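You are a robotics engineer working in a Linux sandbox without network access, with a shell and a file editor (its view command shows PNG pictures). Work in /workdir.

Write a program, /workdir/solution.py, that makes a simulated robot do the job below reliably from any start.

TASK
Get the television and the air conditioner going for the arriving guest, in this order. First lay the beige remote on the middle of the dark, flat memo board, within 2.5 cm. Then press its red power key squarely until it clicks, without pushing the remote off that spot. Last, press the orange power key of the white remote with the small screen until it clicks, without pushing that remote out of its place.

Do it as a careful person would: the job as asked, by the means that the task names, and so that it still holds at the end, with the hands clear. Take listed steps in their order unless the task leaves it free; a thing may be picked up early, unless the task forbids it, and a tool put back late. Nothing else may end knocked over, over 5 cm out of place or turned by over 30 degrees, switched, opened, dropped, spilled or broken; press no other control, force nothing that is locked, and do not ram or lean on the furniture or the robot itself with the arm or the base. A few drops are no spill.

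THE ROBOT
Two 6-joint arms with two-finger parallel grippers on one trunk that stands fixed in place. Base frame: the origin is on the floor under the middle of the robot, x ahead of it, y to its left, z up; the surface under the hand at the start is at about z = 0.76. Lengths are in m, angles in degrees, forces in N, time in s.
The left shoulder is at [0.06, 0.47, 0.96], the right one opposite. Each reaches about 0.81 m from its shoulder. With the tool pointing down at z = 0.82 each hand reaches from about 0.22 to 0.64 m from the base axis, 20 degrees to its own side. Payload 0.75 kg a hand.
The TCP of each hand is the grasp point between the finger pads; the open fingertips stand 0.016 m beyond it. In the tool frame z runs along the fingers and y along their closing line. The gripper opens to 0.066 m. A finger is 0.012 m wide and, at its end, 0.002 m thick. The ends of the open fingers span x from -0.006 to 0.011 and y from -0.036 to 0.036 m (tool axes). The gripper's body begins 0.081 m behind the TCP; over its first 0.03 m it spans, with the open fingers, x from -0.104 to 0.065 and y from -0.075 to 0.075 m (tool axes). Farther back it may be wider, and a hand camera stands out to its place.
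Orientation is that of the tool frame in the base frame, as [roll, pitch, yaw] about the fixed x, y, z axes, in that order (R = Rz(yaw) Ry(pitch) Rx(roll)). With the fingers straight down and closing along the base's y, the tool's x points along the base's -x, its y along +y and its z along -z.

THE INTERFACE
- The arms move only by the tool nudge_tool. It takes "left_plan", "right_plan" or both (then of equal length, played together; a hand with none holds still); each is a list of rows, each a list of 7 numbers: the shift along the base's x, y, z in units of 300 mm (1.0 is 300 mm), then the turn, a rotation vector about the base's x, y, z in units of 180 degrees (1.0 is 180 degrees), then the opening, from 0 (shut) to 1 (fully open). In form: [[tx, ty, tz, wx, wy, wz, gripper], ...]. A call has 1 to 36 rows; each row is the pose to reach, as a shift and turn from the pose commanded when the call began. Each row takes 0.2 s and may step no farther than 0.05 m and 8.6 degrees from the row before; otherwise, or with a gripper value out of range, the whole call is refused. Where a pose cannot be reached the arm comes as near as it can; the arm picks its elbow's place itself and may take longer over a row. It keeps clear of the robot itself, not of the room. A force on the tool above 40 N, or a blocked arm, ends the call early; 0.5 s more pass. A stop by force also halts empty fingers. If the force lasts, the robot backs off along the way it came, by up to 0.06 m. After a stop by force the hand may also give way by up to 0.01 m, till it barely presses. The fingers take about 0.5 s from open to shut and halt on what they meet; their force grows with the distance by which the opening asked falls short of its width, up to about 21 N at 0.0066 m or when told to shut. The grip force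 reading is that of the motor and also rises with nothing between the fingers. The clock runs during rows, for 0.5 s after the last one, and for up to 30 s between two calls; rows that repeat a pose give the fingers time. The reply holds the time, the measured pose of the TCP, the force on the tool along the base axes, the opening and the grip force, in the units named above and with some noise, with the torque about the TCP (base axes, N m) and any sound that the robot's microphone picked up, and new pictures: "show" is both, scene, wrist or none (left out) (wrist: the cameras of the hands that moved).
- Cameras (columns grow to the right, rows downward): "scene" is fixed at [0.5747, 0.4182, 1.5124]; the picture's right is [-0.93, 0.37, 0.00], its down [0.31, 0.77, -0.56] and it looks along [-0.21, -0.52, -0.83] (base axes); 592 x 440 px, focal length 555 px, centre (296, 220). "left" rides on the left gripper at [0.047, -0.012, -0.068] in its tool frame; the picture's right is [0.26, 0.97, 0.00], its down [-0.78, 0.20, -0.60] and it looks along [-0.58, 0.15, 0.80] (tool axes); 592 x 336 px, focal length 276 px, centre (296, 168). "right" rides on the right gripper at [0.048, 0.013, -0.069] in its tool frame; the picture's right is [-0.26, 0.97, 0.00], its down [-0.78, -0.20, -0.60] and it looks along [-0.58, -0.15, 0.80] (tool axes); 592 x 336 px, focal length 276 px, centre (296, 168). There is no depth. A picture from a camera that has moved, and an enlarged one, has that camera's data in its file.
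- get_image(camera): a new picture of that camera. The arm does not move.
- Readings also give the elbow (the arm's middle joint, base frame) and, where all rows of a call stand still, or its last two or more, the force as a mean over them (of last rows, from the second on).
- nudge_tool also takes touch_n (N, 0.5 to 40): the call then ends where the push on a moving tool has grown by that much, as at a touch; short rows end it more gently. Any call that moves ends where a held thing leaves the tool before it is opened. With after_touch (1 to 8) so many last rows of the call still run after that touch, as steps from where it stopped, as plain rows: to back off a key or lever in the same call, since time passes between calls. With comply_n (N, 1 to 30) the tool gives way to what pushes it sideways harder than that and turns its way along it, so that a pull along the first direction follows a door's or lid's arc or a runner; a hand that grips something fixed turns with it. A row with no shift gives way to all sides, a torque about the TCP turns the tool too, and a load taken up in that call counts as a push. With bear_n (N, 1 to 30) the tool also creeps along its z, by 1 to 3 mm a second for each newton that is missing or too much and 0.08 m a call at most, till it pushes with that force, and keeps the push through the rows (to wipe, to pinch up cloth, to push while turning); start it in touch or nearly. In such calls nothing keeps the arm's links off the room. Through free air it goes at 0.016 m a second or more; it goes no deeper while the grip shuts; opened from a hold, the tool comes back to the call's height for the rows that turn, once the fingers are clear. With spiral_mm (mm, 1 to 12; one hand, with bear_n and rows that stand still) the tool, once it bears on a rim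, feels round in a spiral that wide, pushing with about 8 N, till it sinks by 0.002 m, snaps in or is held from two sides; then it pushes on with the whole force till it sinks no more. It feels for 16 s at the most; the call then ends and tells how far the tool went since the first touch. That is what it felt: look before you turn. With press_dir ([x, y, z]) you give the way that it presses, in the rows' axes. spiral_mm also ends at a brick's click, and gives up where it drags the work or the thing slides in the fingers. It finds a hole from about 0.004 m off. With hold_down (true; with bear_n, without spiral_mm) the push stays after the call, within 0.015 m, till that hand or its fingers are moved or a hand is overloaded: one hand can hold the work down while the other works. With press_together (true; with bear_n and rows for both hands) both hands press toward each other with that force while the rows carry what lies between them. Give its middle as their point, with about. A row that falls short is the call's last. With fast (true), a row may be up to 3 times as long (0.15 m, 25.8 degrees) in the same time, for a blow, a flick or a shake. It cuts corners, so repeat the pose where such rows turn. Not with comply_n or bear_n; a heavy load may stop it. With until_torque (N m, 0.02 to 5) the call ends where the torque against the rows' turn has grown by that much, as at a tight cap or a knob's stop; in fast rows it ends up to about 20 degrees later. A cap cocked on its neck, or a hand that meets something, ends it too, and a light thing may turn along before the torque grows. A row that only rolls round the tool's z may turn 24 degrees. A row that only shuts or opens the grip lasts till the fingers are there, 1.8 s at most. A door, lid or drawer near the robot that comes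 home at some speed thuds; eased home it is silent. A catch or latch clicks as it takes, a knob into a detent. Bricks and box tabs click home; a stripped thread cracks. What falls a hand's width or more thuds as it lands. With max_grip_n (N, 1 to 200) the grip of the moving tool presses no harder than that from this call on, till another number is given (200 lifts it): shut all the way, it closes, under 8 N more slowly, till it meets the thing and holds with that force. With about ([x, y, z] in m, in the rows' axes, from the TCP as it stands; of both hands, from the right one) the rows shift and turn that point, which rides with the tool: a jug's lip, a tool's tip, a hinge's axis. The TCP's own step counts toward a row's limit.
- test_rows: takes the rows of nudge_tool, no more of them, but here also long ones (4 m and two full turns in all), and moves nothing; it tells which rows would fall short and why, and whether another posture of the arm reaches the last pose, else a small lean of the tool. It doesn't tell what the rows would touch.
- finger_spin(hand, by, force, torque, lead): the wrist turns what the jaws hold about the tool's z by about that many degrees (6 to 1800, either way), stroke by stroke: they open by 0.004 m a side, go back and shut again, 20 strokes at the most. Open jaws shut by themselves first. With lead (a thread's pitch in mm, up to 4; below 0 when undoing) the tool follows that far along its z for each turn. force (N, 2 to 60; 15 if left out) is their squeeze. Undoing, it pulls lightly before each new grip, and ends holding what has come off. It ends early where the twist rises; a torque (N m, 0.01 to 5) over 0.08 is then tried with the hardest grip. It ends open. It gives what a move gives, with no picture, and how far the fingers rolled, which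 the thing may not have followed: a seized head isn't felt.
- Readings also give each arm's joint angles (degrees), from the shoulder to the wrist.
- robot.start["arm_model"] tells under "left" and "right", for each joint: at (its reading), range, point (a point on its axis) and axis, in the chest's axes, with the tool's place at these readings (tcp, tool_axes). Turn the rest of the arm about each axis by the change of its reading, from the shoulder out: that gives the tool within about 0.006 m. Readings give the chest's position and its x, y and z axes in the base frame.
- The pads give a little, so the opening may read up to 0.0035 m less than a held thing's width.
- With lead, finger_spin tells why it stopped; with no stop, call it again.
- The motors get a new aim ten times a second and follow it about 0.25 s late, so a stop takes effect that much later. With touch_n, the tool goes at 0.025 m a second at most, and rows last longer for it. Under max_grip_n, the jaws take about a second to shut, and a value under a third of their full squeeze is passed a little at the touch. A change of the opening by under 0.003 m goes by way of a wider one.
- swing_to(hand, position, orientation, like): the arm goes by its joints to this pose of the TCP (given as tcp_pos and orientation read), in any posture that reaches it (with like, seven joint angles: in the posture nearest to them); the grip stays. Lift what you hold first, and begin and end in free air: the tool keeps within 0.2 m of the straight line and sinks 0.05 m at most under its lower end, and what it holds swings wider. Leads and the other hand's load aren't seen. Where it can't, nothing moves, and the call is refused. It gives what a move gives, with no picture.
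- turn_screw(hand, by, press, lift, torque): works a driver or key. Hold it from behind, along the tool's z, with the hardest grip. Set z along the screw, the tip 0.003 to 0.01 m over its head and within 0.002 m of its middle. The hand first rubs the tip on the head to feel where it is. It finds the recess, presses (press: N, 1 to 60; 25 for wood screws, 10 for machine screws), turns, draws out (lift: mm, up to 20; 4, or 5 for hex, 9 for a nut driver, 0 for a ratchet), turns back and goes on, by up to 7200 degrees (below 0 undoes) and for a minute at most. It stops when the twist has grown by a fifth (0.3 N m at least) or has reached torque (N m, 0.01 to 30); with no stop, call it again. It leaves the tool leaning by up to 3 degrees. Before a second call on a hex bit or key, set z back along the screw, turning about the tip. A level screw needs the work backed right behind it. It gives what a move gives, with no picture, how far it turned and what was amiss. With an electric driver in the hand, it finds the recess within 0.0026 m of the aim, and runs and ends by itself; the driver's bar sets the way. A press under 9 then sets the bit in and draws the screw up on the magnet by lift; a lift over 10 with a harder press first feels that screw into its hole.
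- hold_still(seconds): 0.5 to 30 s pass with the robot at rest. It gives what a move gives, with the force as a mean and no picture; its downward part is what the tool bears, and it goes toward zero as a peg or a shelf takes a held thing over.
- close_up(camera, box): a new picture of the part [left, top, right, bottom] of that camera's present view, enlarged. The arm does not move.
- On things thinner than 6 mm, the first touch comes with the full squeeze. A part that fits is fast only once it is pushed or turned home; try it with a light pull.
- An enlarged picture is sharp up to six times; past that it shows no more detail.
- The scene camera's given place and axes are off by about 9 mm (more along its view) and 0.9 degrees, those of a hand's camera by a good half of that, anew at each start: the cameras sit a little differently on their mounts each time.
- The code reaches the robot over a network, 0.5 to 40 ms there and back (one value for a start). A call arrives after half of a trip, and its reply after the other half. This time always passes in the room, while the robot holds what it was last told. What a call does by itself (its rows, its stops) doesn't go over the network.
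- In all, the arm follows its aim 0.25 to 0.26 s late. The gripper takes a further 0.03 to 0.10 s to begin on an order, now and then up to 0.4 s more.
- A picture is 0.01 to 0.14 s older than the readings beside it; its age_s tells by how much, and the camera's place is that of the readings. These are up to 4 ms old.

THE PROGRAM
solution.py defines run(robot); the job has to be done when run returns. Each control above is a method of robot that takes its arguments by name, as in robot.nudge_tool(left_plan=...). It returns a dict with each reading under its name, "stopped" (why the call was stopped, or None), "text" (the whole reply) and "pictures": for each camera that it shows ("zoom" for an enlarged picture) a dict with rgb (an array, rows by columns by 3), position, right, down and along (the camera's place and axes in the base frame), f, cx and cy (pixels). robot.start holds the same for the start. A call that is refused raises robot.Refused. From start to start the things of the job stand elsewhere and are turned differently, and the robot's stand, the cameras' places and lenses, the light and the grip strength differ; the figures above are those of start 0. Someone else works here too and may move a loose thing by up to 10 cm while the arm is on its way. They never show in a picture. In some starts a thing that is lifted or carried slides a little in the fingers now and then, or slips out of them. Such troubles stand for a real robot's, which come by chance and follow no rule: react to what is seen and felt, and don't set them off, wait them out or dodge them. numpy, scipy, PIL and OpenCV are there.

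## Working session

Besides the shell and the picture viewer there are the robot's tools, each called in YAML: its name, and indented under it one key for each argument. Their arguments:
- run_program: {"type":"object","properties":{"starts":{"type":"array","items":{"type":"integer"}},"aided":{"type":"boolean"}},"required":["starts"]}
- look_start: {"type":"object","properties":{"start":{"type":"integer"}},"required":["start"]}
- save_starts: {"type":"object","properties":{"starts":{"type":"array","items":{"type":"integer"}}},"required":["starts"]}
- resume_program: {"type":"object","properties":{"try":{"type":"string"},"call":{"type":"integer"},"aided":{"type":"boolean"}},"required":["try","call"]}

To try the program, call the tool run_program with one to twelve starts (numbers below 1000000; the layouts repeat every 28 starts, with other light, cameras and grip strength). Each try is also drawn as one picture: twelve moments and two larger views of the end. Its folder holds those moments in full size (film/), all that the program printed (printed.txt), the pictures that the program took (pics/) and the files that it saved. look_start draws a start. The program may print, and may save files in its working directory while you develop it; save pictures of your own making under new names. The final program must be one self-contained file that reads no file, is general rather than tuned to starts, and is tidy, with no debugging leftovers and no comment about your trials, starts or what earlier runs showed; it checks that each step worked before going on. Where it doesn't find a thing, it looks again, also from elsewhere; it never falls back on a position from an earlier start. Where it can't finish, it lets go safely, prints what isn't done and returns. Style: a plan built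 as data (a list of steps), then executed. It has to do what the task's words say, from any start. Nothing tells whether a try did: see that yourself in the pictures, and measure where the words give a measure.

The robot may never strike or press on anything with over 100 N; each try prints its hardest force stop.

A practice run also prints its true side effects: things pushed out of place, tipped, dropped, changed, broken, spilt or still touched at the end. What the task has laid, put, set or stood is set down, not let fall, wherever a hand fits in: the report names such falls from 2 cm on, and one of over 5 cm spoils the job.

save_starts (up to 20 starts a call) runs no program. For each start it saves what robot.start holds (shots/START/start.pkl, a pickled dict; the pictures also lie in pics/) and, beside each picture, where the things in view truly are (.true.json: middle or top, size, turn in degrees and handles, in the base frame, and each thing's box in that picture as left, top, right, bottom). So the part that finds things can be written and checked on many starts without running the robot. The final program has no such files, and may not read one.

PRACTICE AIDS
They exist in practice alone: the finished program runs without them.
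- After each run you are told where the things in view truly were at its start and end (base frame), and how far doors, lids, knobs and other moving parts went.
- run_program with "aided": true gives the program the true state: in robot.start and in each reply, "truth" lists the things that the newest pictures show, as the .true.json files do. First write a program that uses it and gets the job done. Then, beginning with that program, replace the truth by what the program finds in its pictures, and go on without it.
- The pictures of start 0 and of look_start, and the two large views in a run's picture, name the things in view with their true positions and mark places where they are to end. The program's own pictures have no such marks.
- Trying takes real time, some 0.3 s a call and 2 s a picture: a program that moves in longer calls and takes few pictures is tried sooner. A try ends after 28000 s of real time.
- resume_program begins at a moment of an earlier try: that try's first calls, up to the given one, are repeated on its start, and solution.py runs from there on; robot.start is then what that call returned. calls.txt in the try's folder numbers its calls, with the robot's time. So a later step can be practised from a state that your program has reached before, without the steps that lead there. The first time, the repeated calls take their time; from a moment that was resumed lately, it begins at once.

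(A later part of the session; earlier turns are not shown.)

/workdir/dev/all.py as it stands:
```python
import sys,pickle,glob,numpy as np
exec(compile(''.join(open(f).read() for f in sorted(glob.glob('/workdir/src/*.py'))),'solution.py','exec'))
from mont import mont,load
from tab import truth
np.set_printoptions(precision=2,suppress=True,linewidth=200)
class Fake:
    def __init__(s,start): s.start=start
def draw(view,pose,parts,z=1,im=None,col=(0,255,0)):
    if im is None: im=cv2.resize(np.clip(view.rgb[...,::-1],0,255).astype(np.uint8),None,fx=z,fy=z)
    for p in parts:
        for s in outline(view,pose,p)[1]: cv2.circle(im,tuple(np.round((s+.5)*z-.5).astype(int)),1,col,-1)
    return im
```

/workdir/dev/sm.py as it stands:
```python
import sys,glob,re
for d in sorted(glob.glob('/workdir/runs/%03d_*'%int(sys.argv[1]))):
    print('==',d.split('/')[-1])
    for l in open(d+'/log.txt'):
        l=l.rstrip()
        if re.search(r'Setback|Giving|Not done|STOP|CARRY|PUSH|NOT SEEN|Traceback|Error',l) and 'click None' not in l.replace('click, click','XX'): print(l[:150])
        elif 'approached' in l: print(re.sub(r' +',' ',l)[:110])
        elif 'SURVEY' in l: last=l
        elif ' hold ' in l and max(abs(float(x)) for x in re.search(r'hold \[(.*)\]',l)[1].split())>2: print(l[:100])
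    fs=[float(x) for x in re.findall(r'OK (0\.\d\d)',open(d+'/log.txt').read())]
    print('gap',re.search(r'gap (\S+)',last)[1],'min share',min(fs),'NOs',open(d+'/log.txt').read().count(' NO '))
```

run_program:
  starts: [46,47,48,49,50,51,52,53,54,55]
  aided: true

```text
start 46: the program ran to its end; ended at 277 s after 147 calls; force stops 0; side effects: none; picture: runs/023_start46/film.png
truly, at the start (base frame, m): TV remote middle [0.49, -0.1, 0.768], turned 90.0 degrees; memo board middle [0.52, 0.017, 0.764], turned 83.0 degrees; TV power key middle [0.553, -0.111, 0.776], slid to -0.0 (shut 0.0, open 0.002); air conditioner power key middle [0.531, 0.209, 0.778], slid to -0.0 (shut 0.0, open 0.002); air conditioner remote middle [0.502, 0.196, 0.769], turned 97.0 degrees; lid middle [0.35, 0.22, 0.931], turned 70.0 degrees; lid middle [0.345, 0.29, 0.931], turned 85.0 degrees; water bottle middle [0.35, 0.22, 0.847], turned 70.0 degrees; lid middle [0.35, 0.36, 0.931], turned 100.0 degrees; TV remote key 0 middle [0.454, -0.1, 0.776], slid to -0.0 (shut 0.0, open 0.002); water bottle middle [0.345, 0.29, 0.847], turned 85.0 degrees; TV remote key 9 middle [0.471, -0.112, 0.776], slid to -0.0 (shut 0.0, open 0.002); TV remote key 8 middle [0.471, -0.1, 0.776], slid to -0.0 (shut 0.0, open 0.002); TV remote key 7 middle [0.471, -0.089, 0.776], slid to -0.0 (shut 0.0, open 0.002); TV remote key 6 middle [0.488, -0.112, 0.776], slid to -0.0 (shut 0.0, open 0.002); night light middle [0.315, 0.06, 0.835], turned 90.0 degrees
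truly, at the end (base frame, m): TV remote middle [0.522, 0.016, 0.775], turned -108.0 degrees; memo board middle [0.52, 0.017, 0.764], turned 83.0 degrees; TV power key middle [0.465, 0.045, 0.784], slid to -0.0 (shut 0.0, open 0.002); air conditioner power key middle [0.531, 0.209, 0.778], slid to -0.0 (shut 0.0, open 0.002); air conditioner remote middle [0.503, 0.196, 0.769], turned 97.0 degrees; lid middle [0.345, 0.43, 0.931], turned 115.0 degrees; lid middle [0.35, 0.36, 0.931], turned 100.0 degrees; lid middle [0.355, 0.54, 0.867], turned 90.0 degrees; lid middle [0.345, 0.29, 0.931], turned 85.0 degrees; water bottle middle [0.345, 0.43, 0.847], turned 115.0 degrees; water bottle middle [0.35, 0.36, 0.847], turned 100.0 degrees; tea tin middle [0.355, 0.54, 0.816], turned 90.0 degrees; lid middle [0.35, 0.22, 0.931], turned 70.0 degrees; water bottle middle [0.345, 0.29, 0.847], turned 85.0 degrees; water bottle middle [0.35, 0.22, 0.847], turned 70.0 degrees; mug middle [0.42, 0.67, 0.807], turned 60.0 degrees
truly, parts that move: TV power key slides from 0 (shut) to 2 (open) mm: -0 at the start, -0 to 1.5 on the way, -0 at the end; air conditioner power key slides from 0 (shut) to 2 (open) mm: -0 at the start, -0 to 1.5 on the way, -0 at the end; TV remote key 0 slides from 0 (shut) to 2 (open) mm: -0 at the start, -0 to -0 on the way, -0 at the end; TV remote key 9 slides from 0 (shut) to 2 (open) mm: -0 at the start, -0 to -0 on the way, -0 at the end; TV remote key 8 slides from 0 (shut) to 2 (open) mm: -0 at the start, -0 to -0 on the way, -0 at the end; TV remote key 7 slides from 0 (shut) to 2 (open) mm: -0 at the start, -0 to -0 on the way, -0 at the end; TV remote key 6 slides from 0 (shut) to 2 (open) mm: -0 at the start, -0 to -0 on the way, -0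 at the end; cooler key slides from 0 (shut) to 2 (open) mm: -0 at the start, -0 to -0 on the way, -0 at the end
Done: the beige remote lies on the memo board and both power keys have clicked.

start 47: the program ran to its end; ended at 283 s after 151 calls; force stops 0; side effects: none; picture: runs/023_start47/film.png
truly, at the start (base frame, m): TV remote middle [0.448, -0.185, 0.768], turned 90.0 degrees; memo board middle [0.596, -0.059, 0.764], turned -81.0 degrees; TV power key middle [0.511, -0.195, 0.776], slid to -0.0 (shut 0.0, open 0.002); air conditioner power key middle [0.536, 0.081, 0.778], slid to -0.0 (shut 0.0, open 0.002); air conditioner remote middle [0.507, 0.069, 0.769], turned 95.0 degrees; lid middle [0.35, 0.17, 0.931], turned 70.0 degrees; night light middle [0.315, 0.01, 0.835], turned 90.0 degrees; water bottle middle [0.35, 0.17, 0.847], turned 70.0 degrees; lid middle [0.345, 0.24, 0.931], turned 85.0 degrees; water bottle middle [0.345, 0.24, 0.847], turned 85.0 degrees; cooler key middle [0.5, 0.059, 0.778], slid to -0.0 (shut 0.0, open 0.002); warmer key middle [0.498, 0.078, 0.778], slid to -0.0 (shut 0.0, open 0.002); TV remote key 0 middle [0.412, -0.185, 0.776], slid to -0.0 (shut 0.0, open 0.002); TV remote key 9 middle [0.429, -0.196, 0.776], slid to -0.0 (shut 0.0, open 0.002); TV remote key 8 middle [0.429, -0.185, 0.776], slid to -0.0 (shut 0.0, open 0.002); TV remote key 7 middle [0.429, -0.173, 0.776], slid to -0.0 (shut 0.0, open 0.002)
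truly, at the end (base frame, m): TV remote middle [0.595, -0.057, 0.775], turned -41.0 degrees; memo board middle [0.596, -0.059, 0.764], turned -81.0 degrees; TV power key middle [0.546, -0.098, 0.784], slid to -0.0 (shut 0.0, open 0.002); air conditioner power key middle [0.537, 0.081, 0.778], slid to -0.0 (shut 0.0, open 0.002); air conditioner remote middle [0.508, 0.068, 0.769], turned 95.0 degrees; lid middle [0.345, 0.38, 0.931], turned 115.0 degrees; lid middle [0.35, 0.31, 0.931], turned 100.0 degrees; lid middle [0.355, 0.49, 0.867], turned 90.0 degrees; water bottle middle [0.345, 0.38, 0.847], turned 115.0 degrees; lid middle [0.345, 0.24, 0.931], turned 85.0 degrees; tea tin middle [0.355, 0.49, 0.816], turned 90.0 degrees; water bottle middle [0.35, 0.31, 0.847], turned 100.0 degrees; lid middle [0.35, 0.17, 0.931], turned 70.0 degrees; water bottle middle [0.345, 0.24, 0.847], turned 85.0 degrees; wooden tray middle [0.46, -0.465, 0.791], turned 90.0 degrees; water bottle middle [0.35, 0.17, 0.847], turned 70.0 degrees
truly, parts that move: TV power key slides from 0 (shut) to 2 (open) mm: -0 at the start, -0 to 1.5 on the way, -0 at the end; air conditioner power key slides from 0 (shut) to 2 (open) mm: -0 at the start, -0 to 1.5 on the way, -0 at the end; cooler key slides from 0 (shut) to 2 (open) mm: -0 at the start, -0 to -0 on the way, -0 at the end; warmer key slides from 0 (shut) to 2 (open) mm: -0 at the start, -0 to -0 on the way, -0 at the end; TV remote key 0 slides from 0 (shut) to 2 (open) mm: -0 at the start, -0 to -0 on the way, -0 at the end; TV remote key 9 slides from 0 (shut) to 2 (open) mm: -0 at the start, -0 to -0 on the way, -0 at the end; TV remote key 8 slides from 0 (shut) to 2 (open) mm: -0 at the start, -0 to -0 on the way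, -0 at the end; TV remote key 7 slides from 0 (shut) to 2 (open) mm: -0 at the start, -0 to -0 on the way, -0 at the end
Done: the beige remote lies on the memo board and both power keys have clicked.

start 48: the program ran to its end; ended at 212 s after 110 calls; force stops 0; side effects: none; picture: runs/023_start48/film.png
truly, at the start (base frame, m): TV remote middle [0.612, -0.141, 0.768], turned 90.0 degrees; memo board middle [0.432, 0.014, 0.764], turned -99.0 degrees; TV power key middle [0.675, -0.152, 0.776], slid to -0.0 (shut 0.0, open 0.002); air conditioner power key middle [0.605, 0.128, 0.778], slid to -0.0 (shut 0.0, open 0.002); air conditioner remote middle [0.611, 0.097, 0.769], turned 173.0 degrees; lid middle [0.35, 0.22, 0.931], turned 70.0 degrees; lid middle [0.345, 0.29, 0.931], turned 85.0 degrees; water bottle middle [0.35, 0.22, 0.847], turned 70.0 degrees; night light middle [0.315, 0.06, 0.835], turned 90.0 degrees; water bottle middle [0.345, 0.29, 0.847], turned 85.0 degrees; lid middle [0.35, 0.36, 0.931], turned 100.0 degrees; water bottle middle [0.35, 0.36, 0.847], turned 100.0 degrees; lid middle [0.345, 0.43, 0.931], turned 115.0 degrees; swing key middle [0.603, 0.109, 0.778], slid to -0.0 (shut 0.0, open 0.002); display light key middle [0.607, 0.149, 0.778], slid to -0.0 (shut 0.0, open 0.002); warmer key middle [0.601, 0.09, 0.778], slid to -0.0 (shut 0.0, open 0.002)
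truly, at the end (base frame, m): TV remote middle [0.434, 0.014, 0.775], turned 142.0 degrees; memo board middle [0.432, 0.014, 0.764], turned -99.0 degrees; TV power key middle [0.481, 0.057, 0.784], slid to -0.0 (shut 0.0, open 0.002); air conditioner power key middle [0.605, 0.128, 0.778], slid to -0.0 (shut 0.0, open 0.002); air conditioner remote middle [0.611, 0.097, 0.769], turned 173.0 degrees; lid middle [0.345, 0.43, 0.931], turned 115.0 degrees; lid middle [0.35, 0.36, 0.931], turned 100.0 degrees; lid middle [0.345, 0.29, 0.931], turned 85.0 degrees; lid middle [0.355, 0.54, 0.867], turned 90.0 degrees; water bottle middle [0.345, 0.43, 0.847], turned 115.0 degrees; water bottle middle [0.35, 0.36, 0.847], turned 100.0 degrees; lid middle [0.35, 0.22, 0.931], turned 70.0 degrees; tea tin middle [0.355, 0.54, 0.816], turned 90.0 degrees; water bottle middle [0.345, 0.29, 0.847], turned 85.0 degrees; water bottle middle [0.35, 0.22, 0.847], turned 70.0 degrees; mug middle [0.42, 0.67, 0.807], turned 60.0 degrees
truly, parts that move: TV power key slides from 0 (shut) to 2 (open) mm: -0 at the start, -0 to 1.5 on the way, -0 at the end; air conditioner power key slides from 0 (shut) to 2 (open) mm: -0 at the start, -0 to 1.5 on the way, -0 at the end; swing key slides from 0 (shut) to 2 (open) mm: -0 at the start, -0 to -0 on the way, -0 at the end; display light key slides from 0 (shut) to 2 (open) mm: -0 at the start, -0 to -0 on the way, -0 at the end; warmer key slides from 0 (shut) to 2 (open) mm: -0 at the start, -0 to -0 on the way, -0 at the end; last channel key slides from 0 (shut) to 2 (open) mm: -0 at the start, -0 to -0 on the way, -0 at the end; volume down key slides from 0 (shut) to 2 (open) mm: -0 at the start, -0 to -0 on the way, -0 at the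 end; channel down key slides from 0 (shut) to 2 (open) mm: -0 at the start, -0 to -0 on the way, -0 at the end
Done: the beige remote lies on the memo board and both power keys have clicked.

start 49: the program ran to its end; ended at 259 s after 133 calls; force stops 0; side effects: none; picture: runs/023_start49/film.png
truly, at the start (base frame, m): TV remote middle [0.582, -0.163, 0.768], turned 90.0 degrees; memo board middle [0.53, -0.018, 0.764], turned 99.0 degrees; air conditioner power key middle [0.567, 0.12, 0.778], slid to -0.0 (shut 0.0, open 0.002); air conditioner remote middle [0.574, 0.151, 0.769], turned -30.0 degrees; lid middle [0.4, 0.22, 0.931], turned 70.0 degrees; lid middle [0.395, 0.29, 0.931], turned 85.0 degrees; night light middle [0.365, 0.06, 0.835], turned 90.0 degrees; water bottle middle [0.4, 0.22, 0.847], turned 70.0 degrees; lid middle [0.4, 0.36, 0.931], turned 100.0 degrees; water bottle middle [0.395, 0.29, 0.847], turned 85.0 degrees; water bottle middle [0.4, 0.36, 0.847], turned 100.0 degrees; lid middle [0.395, 0.43, 0.931], turned 115.0 degrees; sleep key middle [0.54, 0.111, 0.778], slid to -0.0 (shut 0.0, open 0.002); mode key middle [0.551, 0.13, 0.778], slid to -0.0 (shut 0.0, open 0.002); display light key middle [0.557, 0.102, 0.778], slid to -0.0 (shut 0.0, open 0.002); fan speed key middle [0.56, 0.146, 0.778], slid to -0.0 (shut 0.0, open 0.002)
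truly, at the end (base frame, m): TV remote middle [0.528, -0.022, 0.775], turned 168.0 degrees; memo board middle [0.527, -0.017, 0.764], turned 98.0 degrees; TV power key middle [0.551, 0.037, 0.784], slid to -0.0 (shut 0.0, open 0.002); air conditioner power key middle [0.568, 0.12, 0.778], slid to -0.0 (shut 0.0, open 0.002); air conditioner remote middle [0.575, 0.15, 0.769], turned -30.0 degrees; lid middle [0.395, 0.43, 0.931], turned 115.0 degrees; lid middle [0.4, 0.36, 0.931], turned 100.0 degrees; lid middle [0.395, 0.29, 0.931], turned 85.0 degrees; lid middle [0.405, 0.54, 0.867], turned 90.0 degrees; water bottle middle [0.395, 0.43, 0.847], turned 115.0 degrees; water bottle middle [0.4, 0.36, 0.847], turned 100.0 degrees; lid middle [0.4, 0.22, 0.931], turned 70.0 degrees; tea tin middle [0.405, 0.54, 0.816], turned 90.0 degrees; water bottle middle [0.395, 0.29, 0.847], turned 85.0 degrees; water bottle middle [0.4, 0.22, 0.847], turned 70.0 degrees
truly, parts that move: air conditioner power key slides from 0 (shut) to 2 (open) mm: -0 at the start, -0 to 1.5 on the way, -0 at the end; sleep key slides from 0 (shut) to 2 (open) mm: -0 at the start, -0 to -0 on the way, -0 at the end; mode key slides from 0 (shut) to 2 (open) mm: -0 at the start, -0 to -0 on the way, -0 at the end; display light key slides from 0 (shut) to 2 (open) mm: -0 at the start, -0 to -0 on the way, -0 at the end; fan speed key slides from 0 (shut) to 2 (open) mm: -0 at the start, -0 to -0 on the way, -0 at the end; TV power key slides from 0 (shut) to 2 (open) mm: -0 at the start, -0 to 1.5 on the way, -0 at the end; TV remote key 0 slides from 0 (shut) to 2 (open) mm: -0 at the start, -0 to -0 on the way, -0 at the end; TV remote key 7 slides from 0 (shut) to 2 (open) mm: -0 at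 the start, -0 to -0 on the way, -0 at the end
Setback: seen from close by, this grasp leaves the arm too little reach
Done: the beige remote lies on the memo board and both power keys have clicked.

start 50: the program ran to its end; ended at 296 s after 148 calls; force stops 1, the hardest at 40 N; side effects: none; picture: runs/023_start50/film.png
truly, at the start (base frame, m): TV remote middle [0.619, -0.129, 0.768], turned 90.0 degrees; memo board middle [0.504, -0.04, 0.764], turned -89.0 degrees; air conditioner power key middle [0.432, 0.167, 0.778], slid to -0.0 (shut 0.0, open 0.002); air conditioner remote middle [0.436, 0.136, 0.769], turned 170.0 degrees; lid middle [0.35, 0.22, 0.931], turned 70.0 degrees; lid middle [0.345, 0.29, 0.931], turned 85.0 degrees; water bottle middle [0.35, 0.22, 0.847], turned 70.0 degrees; night light middle [0.315, 0.06, 0.835], turned 90.0 degrees; water bottle middle [0.345, 0.29, 0.847], turned 85.0 degrees; lid middle [0.35, 0.36, 0.931], turned 100.0 degrees; warmer key middle [0.425, 0.13, 0.778], slid to -0.0 (shut 0.0, open 0.002); swing key middle [0.428, 0.149, 0.778], slid to -0.0 (shut 0.0, open 0.002); display light key middle [0.435, 0.188, 0.778], slid to -0.0 (shut 0.0, open 0.002); cooler key middle [0.444, 0.127, 0.778], slid to -0.0 (shut 0.0, open 0.002); fan speed key middle [0.447, 0.145, 0.778], slid to -0.0 (shut 0.0, open 0.002); mode key middle [0.451, 0.164, 0.778], slid to -0.0 (shut 0.0, open 0.002)
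truly, at the end (base frame, m): TV remote middle [0.501, -0.037, 0.775], turned 72.0 degrees; memo board middle [0.504, -0.04, 0.764], turned -89.0 degrees; TV power key middle [0.557, -0.067, 0.784], slid to -0.0 (shut 0.0, open 0.002); air conditioner power key middle [0.435, 0.172, 0.778], slid to -0.0 (shut 0.0, open 0.002); air conditioner remote middle [0.44, 0.141, 0.769], turned 172.0 degrees; lid middle [0.345, 0.43, 0.931], turned 115.0 degrees; lid middle [0.35, 0.36, 0.931], turned 100.0 degrees; lid middle [0.345, 0.29, 0.931], turned 85.0 degrees; lid middle [0.355, 0.54, 0.867], turned 90.0 degrees; water bottle middle [0.345, 0.43, 0.847], turned 115.0 degrees; water bottle middle [0.35, 0.36, 0.847], turned 100.0 degrees; lid middle [0.35, 0.22, 0.931], turned 70.0 degrees; tea tin middle [0.355, 0.54, 0.816], turned 90.0 degrees; water bottle middle [0.345, 0.29, 0.847], turned 85.0 degrees; water bottle middle [0.35, 0.22, 0.847], turned 70.0 degrees; mug middle [0.42, 0.67, 0.807], turned 60.0 degrees
truly, parts that move: air conditioner power key slides from 0 (shut) to 2 (open) mm: -0 at the start, -0 to 1.5 on the way, -0 at the end; warmer key slides from 0 (shut) to 2 (open) mm: -0 at the start, -0 to -0 on the way, -0 at the end; swing key slides from 0 (shut) to 2 (open) mm: -0 at the start, -0 to -0 on the way, -0 at the end; display light key slides from 0 (shut) to 2 (open) mm: -0 at the start, -0 to -0 on the way, -0 at the end; cooler key slides from 0 (shut) to 2 (open) mm: -0 at the start, -0 to -0 on the way, -0 at the end; fan speed key slides from 0 (shut) to 2 (open) mm: -0 at the start, -0 to -0 on the way, -0 at the end; mode key slides from 0 (shut) to 2 (open) mm: -0 at the start, -0 to -0 on the way, -0 at the end; TV power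 key slides from 0 (shut) to 2 (open) mm: -0 at the start, -0 to 1.5 on the way, -0 at the end
Setback: the left arm was stopped: stopped in row 4 (left hand): the force on the tool passed its limit at 40 N (the readings are from after the stop); the commanded pose is now the measured one
Done: the beige remote lies on the memo board and both power keys have clicked.

start 51: the program ran to its end; ended at 405 s after 201 calls; force stops 0; side effects: none; picture: runs/023_start51/film.png
truly, at the start (base frame, m): TV remote middle [0.539, -0.173, 0.768], turned 90.0 degrees; memo board middle [0.511, 0.007, 0.764], turned -179.0 degrees; TV power key middle [0.602, -0.184, 0.776], slid to -0.0 (shut 0.0, open 0.002); air conditioner power key middle [0.455, 0.153, 0.778], slid to -0.0 (shut 0.0, open 0.002); air conditioner remote middle [0.486, 0.157, 0.769], turned -100.0 degrees; lid middle [0.35, 0.22, 0.931], turned 70.0 degrees; night light middle [0.315, 0.06, 0.835], turned 90.0 degrees; lid middle [0.345, 0.29, 0.931], turned 85.0 degrees; water bottle middle [0.35, 0.22, 0.847], turned 70.0 degrees; TV remote key 0 middle [0.503, -0.173, 0.776], slid to -0.0 (shut 0.0, open 0.002); lid middle [0.35, 0.36, 0.931], turned 100.0 degrees; water bottle middle [0.345, 0.29, 0.847], turned 85.0 degrees; display light key middle [0.434, 0.157, 0.778], slid to -0.0 (shut 0.0, open 0.002); wooden tray middle [0.46, -0.415, 0.791], turned 90.0 degrees; sleep key middle [0.437, 0.175, 0.778], slid to -0.0 (shut 0.0, open 0.002); mode key middle [0.458, 0.172, 0.778], slid to -0.0 (shut 0.0, open 0.002)
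truly, at the end (base frame, m): TV remote middle [0.52, 0.005, 0.775], turned 169.0 degrees; memo board middle [0.511, 0.007, 0.764], turned -179.0 degrees; TV power key middle [0.542, 0.065, 0.784], slid to -0.0 (shut 0.0, open 0.002); air conditioner power key middle [0.455, 0.153, 0.778], slid to -0.0 (shut 0.0, open 0.002); air conditioner remote middle [0.486, 0.157, 0.769], turned -100.0 degrees; lid middle [0.35, 0.36, 0.931], turned 100.0 degrees; lid middle [0.345, 0.29, 0.931], turned 85.0 degrees; water bottle middle [0.345, 0.43, 0.847], turned 115.0 degrees; water bottle middle [0.35, 0.36, 0.847], turned 100.0 degrees; lid middle [0.35, 0.22, 0.931], turned 70.0 degrees; water bottle middle [0.345, 0.29, 0.847], turned 85.0 degrees; water bottle middle [0.35, 0.22, 0.847], turned 70.0 degrees; wooden tray middle [0.46, -0.415, 0.791], turned 90.0 degrees; plain slipper middle [0.499, 0.39, 0.775]
truly, parts that move: TV power key slides from 0 (shut) to 2 (open) mm: -0 at the start, -0 to 1.5 on the way, -0 at the end; air conditioner power key slides from 0 (shut) to 2 (open) mm: -0 at the start, -0 to 1.5 on the way, -0 at the end; TV remote key 0 slides from 0 (shut) to 2 (open) mm: -0 at the start, -0 to -0 on the way, -0 at the end; display light key slides from 0 (shut) to 2 (open) mm: -0 at the start, -0 to -0 on the way, -0 at the end; sleep key slides from 0 (shut) to 2 (open) mm: -0 at the start, -0 to -0 on the way, -0 at the end; mode key slides from 0 (shut) to 2 (open) mm: -0 at the start, -0 to -0 on the way, -0 at the end; swing key slides from 0 (shut) to 2 (open) mm: -0 at the start, -0 to -0 on the way, -0 at the end; fan speed key slides from 0 (shut) to 2 (open) mm: -0 at the start, -0 to -0 on the way, -0 at the end
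Setback: the beige remote isn't where it was
Setback: the beige remote isn't where it was
Done: the beige remote lies on the memo board and both power keys have clicked.

start 52: the program ran to its end; ended at 268 s after 142 calls; force stops 0; side effects: none; picture: runs/023_start52/film.png
truly, at the start (base frame, m): TV remote middle [0.579, -0.064, 0.768], turned 90.0 degrees; memo board middle [0.391, 0.106, 0.764], turned -161.0 degrees; TV power key middle [0.642, -0.075, 0.776], slid to -0.0 (shut 0.0, open 0.002); air conditioner power key middle [0.616, 0.229, 0.778], slid to -0.0 (shut 0.0, open 0.002); air conditioner remote middle [0.585, 0.224, 0.769], turned 82.0 degrees; night light middle [0.315, 0.16, 0.835], turned 90.0 degrees; lid middle [0.35, 0.32, 0.931], turned 70.0 degrees; water bottle middle [0.35, 0.32, 0.847], turned 70.0 degrees; lid middle [0.345, 0.39, 0.931], turned 85.0 degrees; water bottle middle [0.345, 0.39, 0.847], turned 85.0 degrees; lid middle [0.35, 0.46, 0.931], turned 100.0 degrees; wooden tray middle [0.46, -0.315, 0.791], turned 90.0 degrees; cooler key middle [0.576, 0.216, 0.778], slid to -0.0 (shut 0.0, open 0.002); warmer key middle [0.578, 0.235, 0.778], slid to -0.0 (shut 0.0, open 0.002); fan speed key middle [0.594, 0.213, 0.778], slid to -0.0 (shut 0.0, open 0.002); swing key middle [0.597, 0.232, 0.778], slid to -0.0 (shut 0.0, open 0.002)
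truly, at the end (base frame, m): TV remote middle [0.393, 0.111, 0.775], turned 179.0 degrees; memo board middle [0.391, 0.106, 0.764], turned -161.0 degrees; TV power key middle [0.405, 0.173, 0.784], slid to -0.0 (shut 0.0, open 0.002); air conditioner power key middle [0.616, 0.229, 0.778], slid to -0.0 (shut 0.0, open 0.002); air conditioner remote middle [0.585, 0.224, 0.769], turned 82.0 degrees; lid middle [0.35, 0.46, 0.931], turned 100.0 degrees; lid middle [0.345, 0.53, 0.931], turned 115.0 degrees; lid middle [0.345, 0.39, 0.931], turned 85.0 degrees; lid middle [0.35, 0.32, 0.931], turned 70.0 degrees; water bottle middle [0.35, 0.46, 0.847], turned 100.0 degrees; water bottle middle [0.345, 0.53, 0.847], turned 115.0 degrees; water bottle middle [0.345, 0.39, 0.847], turned 85.0 degrees; water bottle middle [0.35, 0.32, 0.847], turned 70.0 degrees; night light middle [0.315, 0.16, 0.835], turned 90.0 degrees; plain slipper middle [0.499, 0.49, 0.775]; wooden tray middle [0.46, -0.315, 0.791], turned 90.0 degrees
truly, parts that move: TV power key slides from 0 (shut) to 2 (open) mm: -0 at the start, -0 to 1.5 on the way, -0 at the end; air conditioner power key slides from 0 (shut) to 2 (open) mm: -0 at the start, -0 to 1.5 on the way, -0 at the end; cooler key slides from 0 (shut) to 2 (open) mm: -0 at the start, -0 to -0 on the way, -0 at the end; warmer key slides from 0 (shut) to 2 (open) mm: -0 at the start, -0 to -0 on the way, -0 at the end; fan speed key slides from 0 (shut) to 2 (open) mm: -0 at the start, -0 to -0 on the way, -0 at the end; swing key slides from 0 (shut) to 2 (open) mm: -0 at the start, -0 to -0 on the way, -0 at the end; volume down key slides from 0 (shut) to 2 (open) mm: -0 at the start, -0 to -0 on the way, -0 at the end; last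 channel key slides from 0 (shut) to 2 (open) mm: -0 at the start, -0 to -0 on the way, -0 at the end
Done: the beige remote lies on the memo board and both power keys have clicked.

start 53: the program ran to its end; ended at 192 s after 101 calls; force stops 0; side effects: none; picture: runs/023_start53/film.png
truly, at the start (base frame, m): TV remote middle [0.464, -0.074, 0.768], turned 90.0 degrees; memo board middle [0.464, 0.049, 0.764], turned 102.0 degrees; TV power key middle [0.527, -0.085, 0.776], slid to -0.0 (shut 0.0, open 0.002); air conditioner power key middle [0.521, 0.218, 0.778], slid to -0.0 (shut 0.0, open 0.002); air conditioner remote middle [0.493, 0.203, 0.769], turned 101.0 degrees; lid middle [0.35, 0.27, 0.931], turned 70.0 degrees; lid middle [0.345, 0.34, 0.931], turned 85.0 degrees; water bottle middle [0.35, 0.27, 0.847], turned 70.0 degrees; night light middle [0.315, 0.11, 0.835], turned 90.0 degrees; lid middle [0.35, 0.41, 0.931], turned 100.0 degrees; water bottle middle [0.345, 0.34, 0.847], turned 85.0 degrees; TV remote key 0 middle [0.428, -0.074, 0.776], slid to -0.0 (shut 0.0, open 0.002); TV remote key 9 middle [0.445, -0.086, 0.776], slid to -0.0 (shut 0.0, open 0.002); TV remote key 8 middle [0.445, -0.074, 0.776], slid to -0.0 (shut 0.0, open 0.002); TV remote key 7 middle [0.445, -0.063, 0.776], slid to -0.0 (shut 0.0, open 0.002); TV remote key 6 middle [0.462, -0.086, 0.776], slid to -0.0 (shut 0.0, open 0.002)
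truly, at the end (base frame, m): TV remote middle [0.472, 0.052, 0.775], turned 142.0 degrees; memo board middle [0.464, 0.049, 0.764], turned 102.0 degrees; TV power key middle [0.519, 0.095, 0.784], slid to -0.0 (shut 0.0, open 0.002); air conditioner power key middle [0.521, 0.218, 0.778], slid to -0.0 (shut 0.0, open 0.002); air conditioner remote middle [0.493, 0.203, 0.769], turned 101.0 degrees; lid middle [0.345, 0.48, 0.931], turned 115.0 degrees; lid middle [0.35, 0.41, 0.931], turned 100.0 degrees; lid middle [0.345, 0.34, 0.931], turned 85.0 degrees; lid middle [0.35, 0.27, 0.931], turned 70.0 degrees; water bottle middle [0.345, 0.48, 0.847], turned 115.0 degrees; lid middle [0.355, 0.59, 0.867], turned 90.0 degrees; water bottle middle [0.35, 0.41, 0.847], turned 100.0 degrees; water bottle middle [0.345, 0.34, 0.847], turned 85.0 degrees; tea tin middle [0.355, 0.59, 0.816], turned 90.0 degrees; water bottle middle [0.35, 0.27, 0.847], turned 70.0 degrees; wooden tray middle [0.46, -0.365, 0.791], turned 90.0 degrees
truly, parts that move: TV power key slides from 0 (shut) to 2 (open) mm: -0 at the start, -0 to 1.5 on the way, -0 at the end; air conditioner power key slides from 0 (shut) to 2 (open) mm: -0 at the start, -0 to 1.5 on the way, -0 at the end; TV remote key 0 slides from 0 (shut) to 2 (open) mm: -0 at the start, -0 to -0 on the way, -0 at the end; TV remote key 9 slides from 0 (shut) to 2 (open) mm: -0 at the start, -0 to -0 on the way, -0 at the end; TV remote key 8 slides from 0 (shut) to 2 (open) mm: -0 at the start, -0 to -0 on the way, -0 at the end; TV remote key 7 slides from 0 (shut) to 2 (open) mm: -0 at the start, -0 to -0 on the way, -0 at the end; TV remote key 6 slides from 0 (shut) to 2 (open) mm: -0 at the start, -0 to -0 on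 the way, -0 at the end; warmer key slides from 0 (shut) to 2 (open) mm: -0 at the start, -0 to -0 on the way, -0 at the end
Done: the beige remote lies on the memo board and both power keys have clicked.

start 54: the program ran to its end; ended at 214 s after 107 calls; force stops 0; side effects: none; picture: runs/023_start54/film.png
truly, at the start (base frame, m): TV remote middle [0.62, -0.154, 0.768], turned 90.0 degrees; memo board middle [0.533, -0.006, 0.764], turned -72.0 degrees; TV power key middle [0.683, -0.165, 0.776], slid to -0.0 (shut 0.0, open 0.002); air conditioner power key middle [0.394, 0.13, 0.778], slid to -0.0 (shut 0.0, open 0.002); air conditioner remote middle [0.424, 0.14, 0.769], turned -89.0 degrees; lid middle [0.4, 0.22, 0.931], turned 70.0 degrees; night light middle [0.365, 0.06, 0.835], turned 90.0 degrees; lid middle [0.395, 0.29, 0.931], turned 85.0 degrees; water bottle middle [0.4, 0.22, 0.847], turned 70.0 degrees; display light key middle [0.373, 0.13, 0.778], slid to -0.0 (shut 0.0, open 0.002); sleep key middle [0.373, 0.149, 0.778], slid to -0.0 (shut 0.0, open 0.002); mode key middle [0.394, 0.149, 0.778], slid to -0.0 (shut 0.0, open 0.002); swing key middle [0.413, 0.13, 0.778], slid to -0.0 (shut 0.0, open 0.002); fan speed key middle [0.413, 0.149, 0.778], slid to -0.0 (shut 0.0, open 0.002); warmer key middle [0.432, 0.131, 0.778], slid to -0.0 (shut 0.0, open 0.002); cooler key middle [0.432, 0.15, 0.778], slid to -0.0 (shut 0.0, open 0.002)
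truly, at the end (base frame, m): TV remote middle [0.536, -0.003, 0.775], turned 167.0 degrees; memo board middle [0.533, -0.006, 0.764], turned -72.0 degrees; TV power key middle [0.561, 0.056, 0.784], slid to -0.0 (shut 0.0, open 0.002); air conditioner power key middle [0.394, 0.13, 0.778], slid to -0.0 (shut 0.0, open 0.002); air conditioner remote middle [0.424, 0.14, 0.769], turned -89.0 degrees; lid middle [0.395, 0.43, 0.931], turned 115.0 degrees; lid middle [0.4, 0.36, 0.931], turned 100.0 degrees; lid middle [0.395, 0.29, 0.931], turned 85.0 degrees; lid middle [0.405, 0.54, 0.867], turned 90.0 degrees; water bottle middle [0.395, 0.43, 0.847], turned 115.0 degrees; water bottle middle [0.4, 0.36, 0.847], turned 100.0 degrees; lid middle [0.4, 0.22, 0.931], turned 70.0 degrees; tea tin middle [0.405, 0.54, 0.816], turned 90.0 degrees; water bottle middle [0.395, 0.29, 0.847], turned 85.0 degrees; water bottle middle [0.4, 0.22, 0.847], turned 70.0 degrees; mug middle [0.47, 0.67, 0.807], turned 60.0 degrees
truly, parts that move: TV power key slides from 0 (shut) to 2 (open) mm: -0 at the start, -0 to 1.5 on the way, -0 at the end; air conditioner power key slides from 0 (shut) to 2 (open) mm: -0 at the start, -0 to 1.5 on the way, -0 at the end; display light key slides from 0 (shut) to 2 (open) mm: -0 at the start, -0 to -0 on the way, -0 at the end; sleep key slides from 0 (shut) to 2 (open) mm: -0 at the start, -0 to -0 on the way, -0 at the end; mode key slides from 0 (shut) to 2 (open) mm: -0 at the start, -0 to -0 on the way, -0 at the end; swing key slides from 0 (shut) to 2 (open) mm: -0 at the start, -0 to -0 on the way, -0 at the end; fan speed key slides from 0 (shut) to 2 (open) mm: -0 at the start, -0 to -0 on the way, -0 at the end; warmer key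 slides from 0 (shut) to 2 (open) mm: -0 at the start, -0 to -0 on the way, -0 at the end
Done: the beige remote lies on the memo board and both power keys have clicked.

start 55: the program ran to its end; ended at 419 s after 237 calls; force stops 0; side effects: none; picture: runs/023_start55/film.png
truly, at the start (base frame, m): TV remote middle [0.412, -0.11, 0.768], turned 90.0 degrees; memo board middle [0.594, -0.087, 0.764], turned 147.0 degrees; TV power key middle [0.475, -0.121, 0.776], slid to -0.0 (shut 0.0, open 0.002); air conditioner power key middle [0.601, 0.157, 0.778], slid to -0.0 (shut 0.0, open 0.002); air conditioner remote middle [0.573, 0.142, 0.769], turned 101.0 degrees; lid middle [0.35, 0.22, 0.931], turned 70.0 degrees; night light middle [0.315, 0.06, 0.835], turned 90.0 degrees; lid middle [0.345, 0.29, 0.931], turned 85.0 degrees; water bottle middle [0.35, 0.22, 0.847], turned 70.0 degrees; water bottle middle [0.345, 0.29, 0.847], turned 85.0 degrees; lid middle [0.35, 0.36, 0.931], turned 100.0 degrees; TV remote key 0 middle [0.376, -0.11, 0.776], slid to -0.0 (shut 0.0, open 0.002); TV remote key 9 middle [0.393, -0.122, 0.776], slid to -0.0 (shut 0.0, open 0.002); TV remote key 8 middle [0.393, -0.11, 0.776], slid to -0.0 (shut 0.0, open 0.002); TV remote key 7 middle [0.393, -0.099, 0.776], slid to -0.0 (shut 0.0, open 0.002); TV remote key 6 middle [0.41, -0.122, 0.776], slid to -0.0 (shut 0.0, open 0.002)
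truly, at the end (base frame, m): TV remote middle [0.595, -0.08, 0.775], turned -43.0 degrees; memo board middle [0.592, -0.085, 0.764], turned 147.0 degrees; TV power key middle [0.545, -0.119, 0.784], slid to -0.0 (shut 0.0, open 0.002); air conditioner power key middle [0.602, 0.157, 0.778], slid to -0.0 (shut 0.0, open 0.002); air conditioner remote middle [0.574, 0.142, 0.769], turned 101.0 degrees; lid middle [0.35, 0.36, 0.931], turned 100.0 degrees; lid middle [0.345, 0.29, 0.931], turned 85.0 degrees; water bottle middle [0.345, 0.43, 0.847], turned 115.0 degrees; water bottle middle [0.35, 0.36, 0.847], turned 100.0 degrees; lid middle [0.35, 0.22, 0.931], turned 70.0 degrees; water bottle middle [0.345, 0.29, 0.847], turned 85.0 degrees; water bottle middle [0.35, 0.22, 0.847], turned 70.0 degrees; wooden tray middle [0.46, -0.415, 0.791], turned 90.0 degrees
truly, parts that move: TV power key slides from 0 (shut) to 2 (open) mm: -0 at the start, -0 to 1.5 on the way, -0 at the end; air conditioner power key slides from 0 (shut) to 2 (open) mm: -0 at the start, -0 to 1.5 on the way, -0 at the end; TV remote key 0 slides from 0 (shut) to 2 (open) mm: -0 at the start, -0 to -0 on the way, -0 at the end; TV remote key 9 slides from 0 (shut) to 2 (open) mm: -0 at the start, -0 to -0 on the way, -0 at the end; TV remote key 8 slides from 0 (shut) to 2 (open) mm: -0 at the start, -0 to -0 on the way, -0 at the end; TV remote key 7 slides from 0 (shut) to 2 (open) mm: -0 at the start, -0 to -0 on the way, -0 at the end; TV remote key 6 slides from 0 (shut) to 2 (open) mm: -0 at the start, -0 to -0 on the way, -0 at the end; TV remote key 4 slides from 0 (shut) to 2 (open) mm: -0 at the start, -0 to -0 on the way, -0 at the end
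Done: the beige remote lies on the memo board and both power keys have clicked.
```

```bash
cd /workdir; python3 dev/sm.py 23; cat dev/x7.py; cat dev/v1.py
```

```text
== 023_start46
[21 45] CARRY 3s right cost 28 along 0 lean 5 roll 0 -> [ 420. -100.] yaw 140 lift 26 last False
[29 71] approached right beige remote slant 5 joints [40.5 62.3 46.3 -0.4 68. 38.3]
[40 82]   hold [ 0.4 -2.6 -0.1 -0.1  0.1 -0. ] 0.0373
[62 120] CARRY 2s left cost 11 along -0 lean 30 roll 0 -> [511.5   5.4] yaw 162 lift 26 last True
[71 145] approached left beige remote slant 30 joints [-58.7 70. 35.4 11.7 49.4 -23.7]
[114 216] approached left beige remote slant 10 joints [-45.5 61.6 43.9 -0.3 66.3 1.3]
[134 253] approached left white remote slant 10 joints [-27.8 52.8 61.6 -1.8 58.3 4.8]
gap 2.2 min share 0.79 NOs 0
== 023_start47
[22 47] CARRY 3s right cost 24 along 30 lean 21 roll -6 -> [600.9 -60.1] yaw -131 lift 26 last True
[31 76] approached right beige remote slant 21 joints [ 29.4 63.5 46.4 12. 85.2 -155. ]
[74 147] approached right beige remote slant 18 joints [39.4 60.3 48. -6.2 52.7 10.1]
[96 185] approached left white remote slant 18 joints [-37.1 62.7 43.6 -5.4 58. 10. ]
[102 191]    HEARD/STOP click, click None
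[117 222] approached left white remote slant 18 joints [-37.2 63. 43.2 -5. 57.9 10.1]
[122 228]    HEARD/STOP click, click None
[137 259] approached left white remote slant 18 joints [-37.1 63.3 43. -4.9 58.2 9.9]
gap 1.7 min share 0.88 NOs 0
== 023_start48
[21 41] CARRY 3s right cost 12 along -10 lean 25 roll 0 -> [428.3  13.6] yaw 51 lift 26 last True
[29 68] approached right beige remote slant 25 joints [ 36. 66.7 41.1 -19.1 55.1 45.6]
[75 144] approached left beige remote slant 10 joints [-44.8 61.9 43.6 0.8 64.3 0.6]
[96 180] approached left white remote slant 22 joints [-32.7 65.8 38.8 2.3 53.3 -2.6]
gap 1.9 min share 0.82 NOs 0
== 023_start49
[21 45] CARRY 1s right cost 42 along 0 lean 19 roll -12 -> [ 420. -140.] yaw -20 lift 26 last False
[29 68] approached right beige remote slant 19 joints [ 37.8 71.9 28.4 -22.3 74.3 36.6]
[39 77] >> Setback: seen from close by, this grasp leaves the arm too little reach
[46 86] CARRY 1s right cost 58 along -20 lean 23 roll -12 -> [497.6 -25. ] yaw 78 lift 26 last True
[53 108] approached right beige remote slant 23 joints [ 40.1 64.2 45.6 -27.6 64.2 43.4]
[74 134]   hold [-2.1 -0.9  3.3 -0.5 -1.2 -0.8] 0.0395
[101 187] approached left beige remote slant 26 joints [-39. 67.1 36.1 -5.6 53.8 5.3]
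[121 230] approached left white remote slant 18 joints [-33.7 63.8 42.2 -0.2 59.1 -7. ]
gap 4.8 min share 0.78 NOs 0
== 023_start50
[21 44] CARRY 2s right cost 19 along 0 lean 26 roll 6 -> [516.  -32.3] yaw -20 lift 26 last True
[29 69] approached right beige remote slant 26 joints [ 34.8 66.2 41.4 -12.8 47.5 42.8]
[40 80]   hold [-0.8 -4.6  0.1  0.   0.   0.5] 0.0376
[70 138] approached right beige remote slant 18 joints [38.8 66.5 35.4 2. 58.4 -6.5]
[92 180] approached left white remote slant 10 joints [-36.9 49. 68.7 -8.6 67.7 130.6]
[113 221] approached left white remote slant 10 joints [-36.8 49. 68.5 -8.3 67.5 130.8]
[135 261] approached left white remote slant 10 joints [-36.7 48.9 69.2 -8.1 67.1 130.5]
[139 265]    HEARD/STOP click, click, click, click stopped in row 4 (left hand): the force on the tool passed its limit at 40 N (the readings are from
[140 266] >> Setback: the left arm was stopped: stopped in row 4 (left hand): the force on the tool passed its limit at 40 N (the readings are from af
gap 3.8 min share 0.79 NOs 0
== 023_start51
[21 40] CARRY none
[21 40] CARRY none
[21 40] PUSH 18.890372837371483 right [ 0.1 25.   0. ]
[28 70]   NOT SEEN beige remote
[28 70] >> Setback: the beige remote isn't where it was
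[50 113] CARRY none
[50 113] CARRY none
[50 113] PUSH 18.77634054721116 right [ 0.1 25.   0. ]
[56 143]   NOT SEEN beige remote
[56 143] >> Setback: the beige remote isn't where it was
[79 188] CARRY none
[79 188] CARRY none
[79 188] PUSH 22.871835928850132 right [ 0.1 25.   0. ]
[87 222] approached right beige remote slant 21 joints [ 35.1 48.5 74.3 -26.9 48.8 -134.5]
[111 251] CARRY 2s right cost 19 along -10 lean 31 roll -6 -> [514.6  -2.5] yaw 80 lift 26 last True
[119 276] approached right beige remote slant 31 joints [ 44.4 56.5 62.1 -37.9 53.1 67.5]
[138 300]   NOT SEEN memo board
[166 346] approached left beige remote slant 18 joints [-40.6 62.4 43.9 -0.2 51.9 2.4]
[189 382] approached left white remote slant 10 joints [-38.8 45. 76.1 -2.9 47.3 20.8]
gap 8.9 min share 0.77 NOs 3
== 023_start52
[21 41] CARRY none
[21 41] CARRY none
[21 41] PUSH 24.8851512792969 right [ 0. 15.  0.]
[29 74] approached right beige remote slant 21 joints [ 41. 66.9 38.4 -19.4 64. -136. ]
[53 104] CARRY 4s right cost 23 along -20 lean 30 roll 0 -> [379.1 102.4] yaw 89 lift 26 last True
[62 132] approached right beige remote slant 30 joints [ 47.8 71.7 32.3 -27.5 58.8 61.3]
[107 203] approached left beige remote slant 10 joints [-34.8 41.3 80.8 -16.5 59.8 108.2]
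[129 243] approached left white remote slant 14 joints [-20.5 62.9 42.8 -8.5 60.9 13. ]
gap 5.3 min share 0.61 NOs 0
== 023_start53
[21 46] CARRY 2s right cost 10 along -10 lean 25 roll 0 -> [458.8  41.9] yaw 52 lift 26 last True
[29 70] approached right beige remote slant 25 joints [ 52.4 51.9 70. -26.8 44.7 67.7]
[40 80]   hold [-0.4 -2.5  0.8 -0.5  0.  -1.1] 0.0372
[70 133] approached left beige remote slant 10 joints [-39.6 61.8 44.1 0.6 62.9 6.6]
[89 167] approached left white remote slant 10 joints [-28.9 48.4 69.8 0.8 51.1 2.7]
gap 8.2 min share 0.86 NOs 0
== 023_start54
[21 45] CARRY 1s right cost 39 along -10 lean 26 roll -6 -> [520.2 -11.6] yaw 78 lift 26 last True
[29 68] approached right beige remote slant 26 joints [ 35.2 67.8 37.7 -20. 59. 44.3]
[41 80]   hold [-0.2 -2.4  0.6 -0.3 -0.5 -1.1] 0.0379
[72 140] approached left beige remote slant 24 joints [-43.5 65.9 39.1 13.7 51.3 2.7]
[91 180] approached left white remote slant 20 joints [-42. 58.1 54.1 -8.7 83.8 -4. ]
gap 4.7 min share 0.66 NOs 0
== 023_start55
[21 41] CARRY 3s right cost 17 along -0 lean 26 roll -6 -> [601.2 -95.5] yaw -112 lift 26 last True
[30 72] approached right beige remote slant 26 joints [ 38.3 63.9 47. 17.5 86.2 -146.5]
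[65 123] CARRY 4s right cost 7 along -0 lean 25 roll 0 -> [601.3 -95.4] yaw -122 lift 26 last True
[72 148] approached right beige remote slant 25 joints [ 31.8 66.7 40.1 14.4 52.7 -41.8]
[107 192] CARRY 3s right cost 13 along 10 lean 35 roll 0 -> [599.1 -94. ] yaw -132 lift 26 last True
[114 218] approached right beige remote slant 35 joints [ 32.9 64.4 47.7 20.2 38.2 -38.2]
[149 263] CARRY 3s right cost 12 along 20 lean 30 roll 0 -> [599.1 -94. ] yaw -132 lift 26 last True
[156 288] approached right beige remote slant 30 joints [ 35.6 62.8 49.4 6.1 39.1 -15.5]
[197 354] approached right beige remote slant 14 joints [37.5 59.9 47.7 -4.9 57.3 9.4]
[218 390] approached left white remote slant 18 joints [-29.7 63.7 41.9 -0.9 55.7 -0.2]
gap 6.4 min share 0.81 NOs 0
from v1 import *
np.set_printoptions(precision=1,suppress=True,linewidth=200)
for run in sys.argv[1:]:
    LOG,EV=runlog(run); o=''
    for i,(n,k,r) in enumerate(LOG):
        t=[t for t in r.get('truth',[]) if 'power' in t['name'] and abs(t.get('now',0))>1e-5]
        if t or r.get('heard'): o+=' %d:%s%s'%(i,'%.1f'%(t[0]['now']*1e3) if t else '?','c'*str(r.get('heard')).count('click'))
        elif o and o[-1]!='|': o+=' |'
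    print(run,o)
from all import *
TH={t.name:t for t in (TV,AC,BOARD)}
def runlog(r): return pickle.load(open(glob.glob('/workdir/runs/%03d_start%s/log.pkl'%(int(str(r).split(':')[0]),(str(r)+':*').split(':')[1]))[0],'rb'))
def ev_view(LOG,e):
    pic=list(LOG[e['call']][2]['pictures'].values())[0]; v=View(pic,e['pose'])
    for h in e['hidden']: v.hide(h,4)
    return v
if __name__=='__main__':
    LOG,EV=runlog(sys.argv[1]); ims=[]
    for e in EV:
        if 'thing' in e and str(e['call']) in sys.argv[2:]:
            v=ev_view(LOG,e); im=draw(v,e['guesses'][len(e['guesses'])//2],TH[e['thing']].parts[:1],col=(255,0,0)); draw(v,e['fit'],TH[e['thing']].parts,im=im); cv2.putText(im,str(e['call']),(5,20),0,.7,(0,255,255),2); ims.append(im)
    cv2.imwrite('m1.png',mont(ims,min(len(ims),3)))
```

```bash
cd /workdir/dev; python3 x7.py 23:46 23:47 23:48 23:49 23:50 23:51 23:52 23:53 23:54 23:55; cd ..; sed -n '/\[92 180\]/,$p' runs/023_start50/log.txt | grep -v "fit \|steer" | cut -c1-190
```

```text
23:46  119:1.5c | 139:1.5c |
23:47  80:1.5c | 102:1.5cc | 122:1.5cc | 143:1.5c |
23:48  81:1.5c | 102:1.5c |
23:49  106:1.5c | 125:1.5c |
23:50  75:1.5c | 96:1.5c | 118:1.5c | 139:1.1cccc |
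23:51  174:1.5c | 193:1.5c |
23:52  113:1.5c | 134:1.5c |
23:53  74:1.5c | 93:1.5c |
23:54  76:1.5c | 99:1.5c |
23:55  202:1.5c | 229:1.5c |
[92 180]   anchor left [-0.5  0.1 -0.5 -0.2 -0.2  0. ] shift [14.9 14.2  0.6] bias [ 0.7  1.4 -1.2]
[92 180]  approached left white remote slant 10 joints [-36.9  49.   68.7  -8.6  67.7 130.6]
[94 183]   lineup [ 0.9 -0.3  0. ] h 17.2 of 16
[95 183]   anchor left [-0.   0.1 -0.1 -0.3 -0.1  0.1] shift [15.1 13.8  0.8] bias [ 0.9  1.5 -1.3]
[96 185]    HEARD/STOP click None
[96 185]   bear 18.0 [443.8 173.7 796. ] F [-10.    8.1  15.3]
[97 186]   rise [452.7 168.1 822.7]
[98 188]   rise [458.1 164.2 848.6]
[99 190]   glide err [-0.8  1.  -0.2  0.2 -0.   0.2] F [ 0.6 -1.4 -8.5]
[101 197]   travel left err [-3.8 -2.4 -1.6 -0.5 -2.8 -0.1] F [ 9.  -1.6  6.8]
[105 197] SURVEY 10s  beige [513.1 -29.9 768. ] -19 (err [12.1  7.1]) memo  [516.1 -32.3 760. ] 0 (err [12.1  7.7]) white [449.4 145.2 760. ] -101 (err [13.4  9.2]) gap 3.8 6
[105 197] >> Next: press the orange power key of the white remote
[105 197]   jaws left 0 0.0002
[108 217]   travel left err [-1.1  1.5 -2.4 -0.   0.2  0.4] F [-7.2  5.8  1.7]
[109 217]   anchor left [-0.  -0.1  0.3  0.3  0.7 -0.1] shift [13.6 14.7  0.3] bias [ 0.6  0.8 -1.2]
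[110 220]   glide err [-0.3 -0.1  2.4 -0.1 -0.4 -0.2] F [ 2.5 -1.2  6.1]
[111 220]   anchor left [-0.2  0.2  0.1  0.  -0.4 -0.1] shift [14.3 14.5  0.2] bias [ 0.6  1.1 -1.1]
[112 221]   glide err [ 0.8 -0.5  0.3 -0.  -0.1 -0.2] F [ 2.1 -0.2  5.5]
[113 221]   anchor left [-0.2  0.2 -0.5 -0.  -0.4  0.1] shift [15.1 14.3  0.8] bias [ 0.6  1.5 -1.2]
[113 221]  approached left white remote slant 10 joints [-36.8  49.   68.5  -8.3  67.5 130.8]
[116 225]   lineup [-0.7  0.4  0. ] h 16.9 of 16
[117 225]   anchor left [-0.1 -0.1  0.3 -0.4  0.1  0. ] shift [15.1 14.   0.7] bias [ 1.1  1.4 -1.3]
[118 226]    HEARD/STOP click None
[118 226]   bear 17.8 [442.7 176.2 795.6] F [-1.   1.3 14.7]
[119 228]   rise [449.9 171.4 824.4]
[120 229]   rise [454.8 167.9 847.7]
[121 232]   glide err [ 0.4 -1.8  0.3 -0.1 -0.2 -0.1] F [ 0.9 -1.6 -9.6]
[123 239]   travel left err [-3.1 -1.6 -0.5 -0.9 -2.8 -0.3] F [ 9.  -0.6  6.1]
[127 239] SURVEY 9s  beige [513.1 -29.8 768. ] -19 (err [12.1  7.2]) memo  [516.1 -32.3 760. ] 0 (err [12.1  7.7]) white [449.2 145.4 760. ] -101 (err [13.2  9.4]) gap 3.8 6
[127 239] >> Next: press the orange power key of the white remote
[127 239]   jaws left 0 0.0002
[130 257]   travel left err [-1.  -1.  -0.1 -0.1 -0.1 -0.2] F [ 1.2 -0.5  6.2]
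[131 257]   anchor left [-0.1  0.3 -0.   0.4  0.6 -0. ] shift [14.  14.5  0.5] bias [ 0.7  0.8 -1.2]
[132 260]   glide err [ 0.9 -0.1  1.8 -0.2 -0.   0.1] F [ 1.5 -1.2  6.1]
[133 260]   anchor left [-0.   0.2  0.   0.3 -0.4 -0. ] shift [14.6 14.6  0.4] bias [ 0.4  1.2 -1.2]
[134 261]   glide err [ 0.8  2.4 -1.4  0.1 -0.   0.1] F [ 2.3 -1.   4.4]
[135 261]   anchor left [-0.2  0.4  0.1 -0.3 -0.3  0. ] shift [15.1 13.9  0.5] bias [ 0.7  1.5 -1.2]
[135 261]  approached left white remote slant 10 joints [-36.7  48.9  69.2  -8.1  67.1 130.5]
[137 264]   lineup [-0.   0.8  0. ] h 17.8 of 16
[138 264]   anchor left [ 0.2 -0.4  0.1 -0.2  0.2  0.1] shift [14.9 14.1  0.5] bias [ 1.   1.3 -1.3]
[139 265]    HEARD/STOP click, click, click, click stopped in row 4 (left hand): the force on the tool passed its limit at 40 N (the readings are from after the stop); the commanded pose is 
[140 266]   rise [450.2 168.5 834.9]
[140 266] >> Setback: the left arm was stopped: stopped in row 4 (left hand): the force on the tool passed its limit at 40 N (the readings are from after the stop); the commanded pose is now
[141 268]   rise [454.7 165.7 857.3]
[142 270]   glide err [ 0.6 -1.9  0.  -0.1 -0.4  0. ] F [ 4.7 -4.  -7.3]
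[144 277]   travel left err [-1.8 -4.4  8.5  0.7  0.7 -0.3] F [9.4 0.9 6.4]
[148 277] SURVEY 19s  beige [513.1 -29.9 768. ] -19 (err [12.1  7.1]) memo  [516.1 -32.3 760. ] 0 (err [12.1  7.7]) white [453.1 149.9 760. ] -99 (err [13.1  8.9]) gap 3.8 6
[148 277] >> Done: the beige remote lies on the memo board and both power keys have clicked.
```

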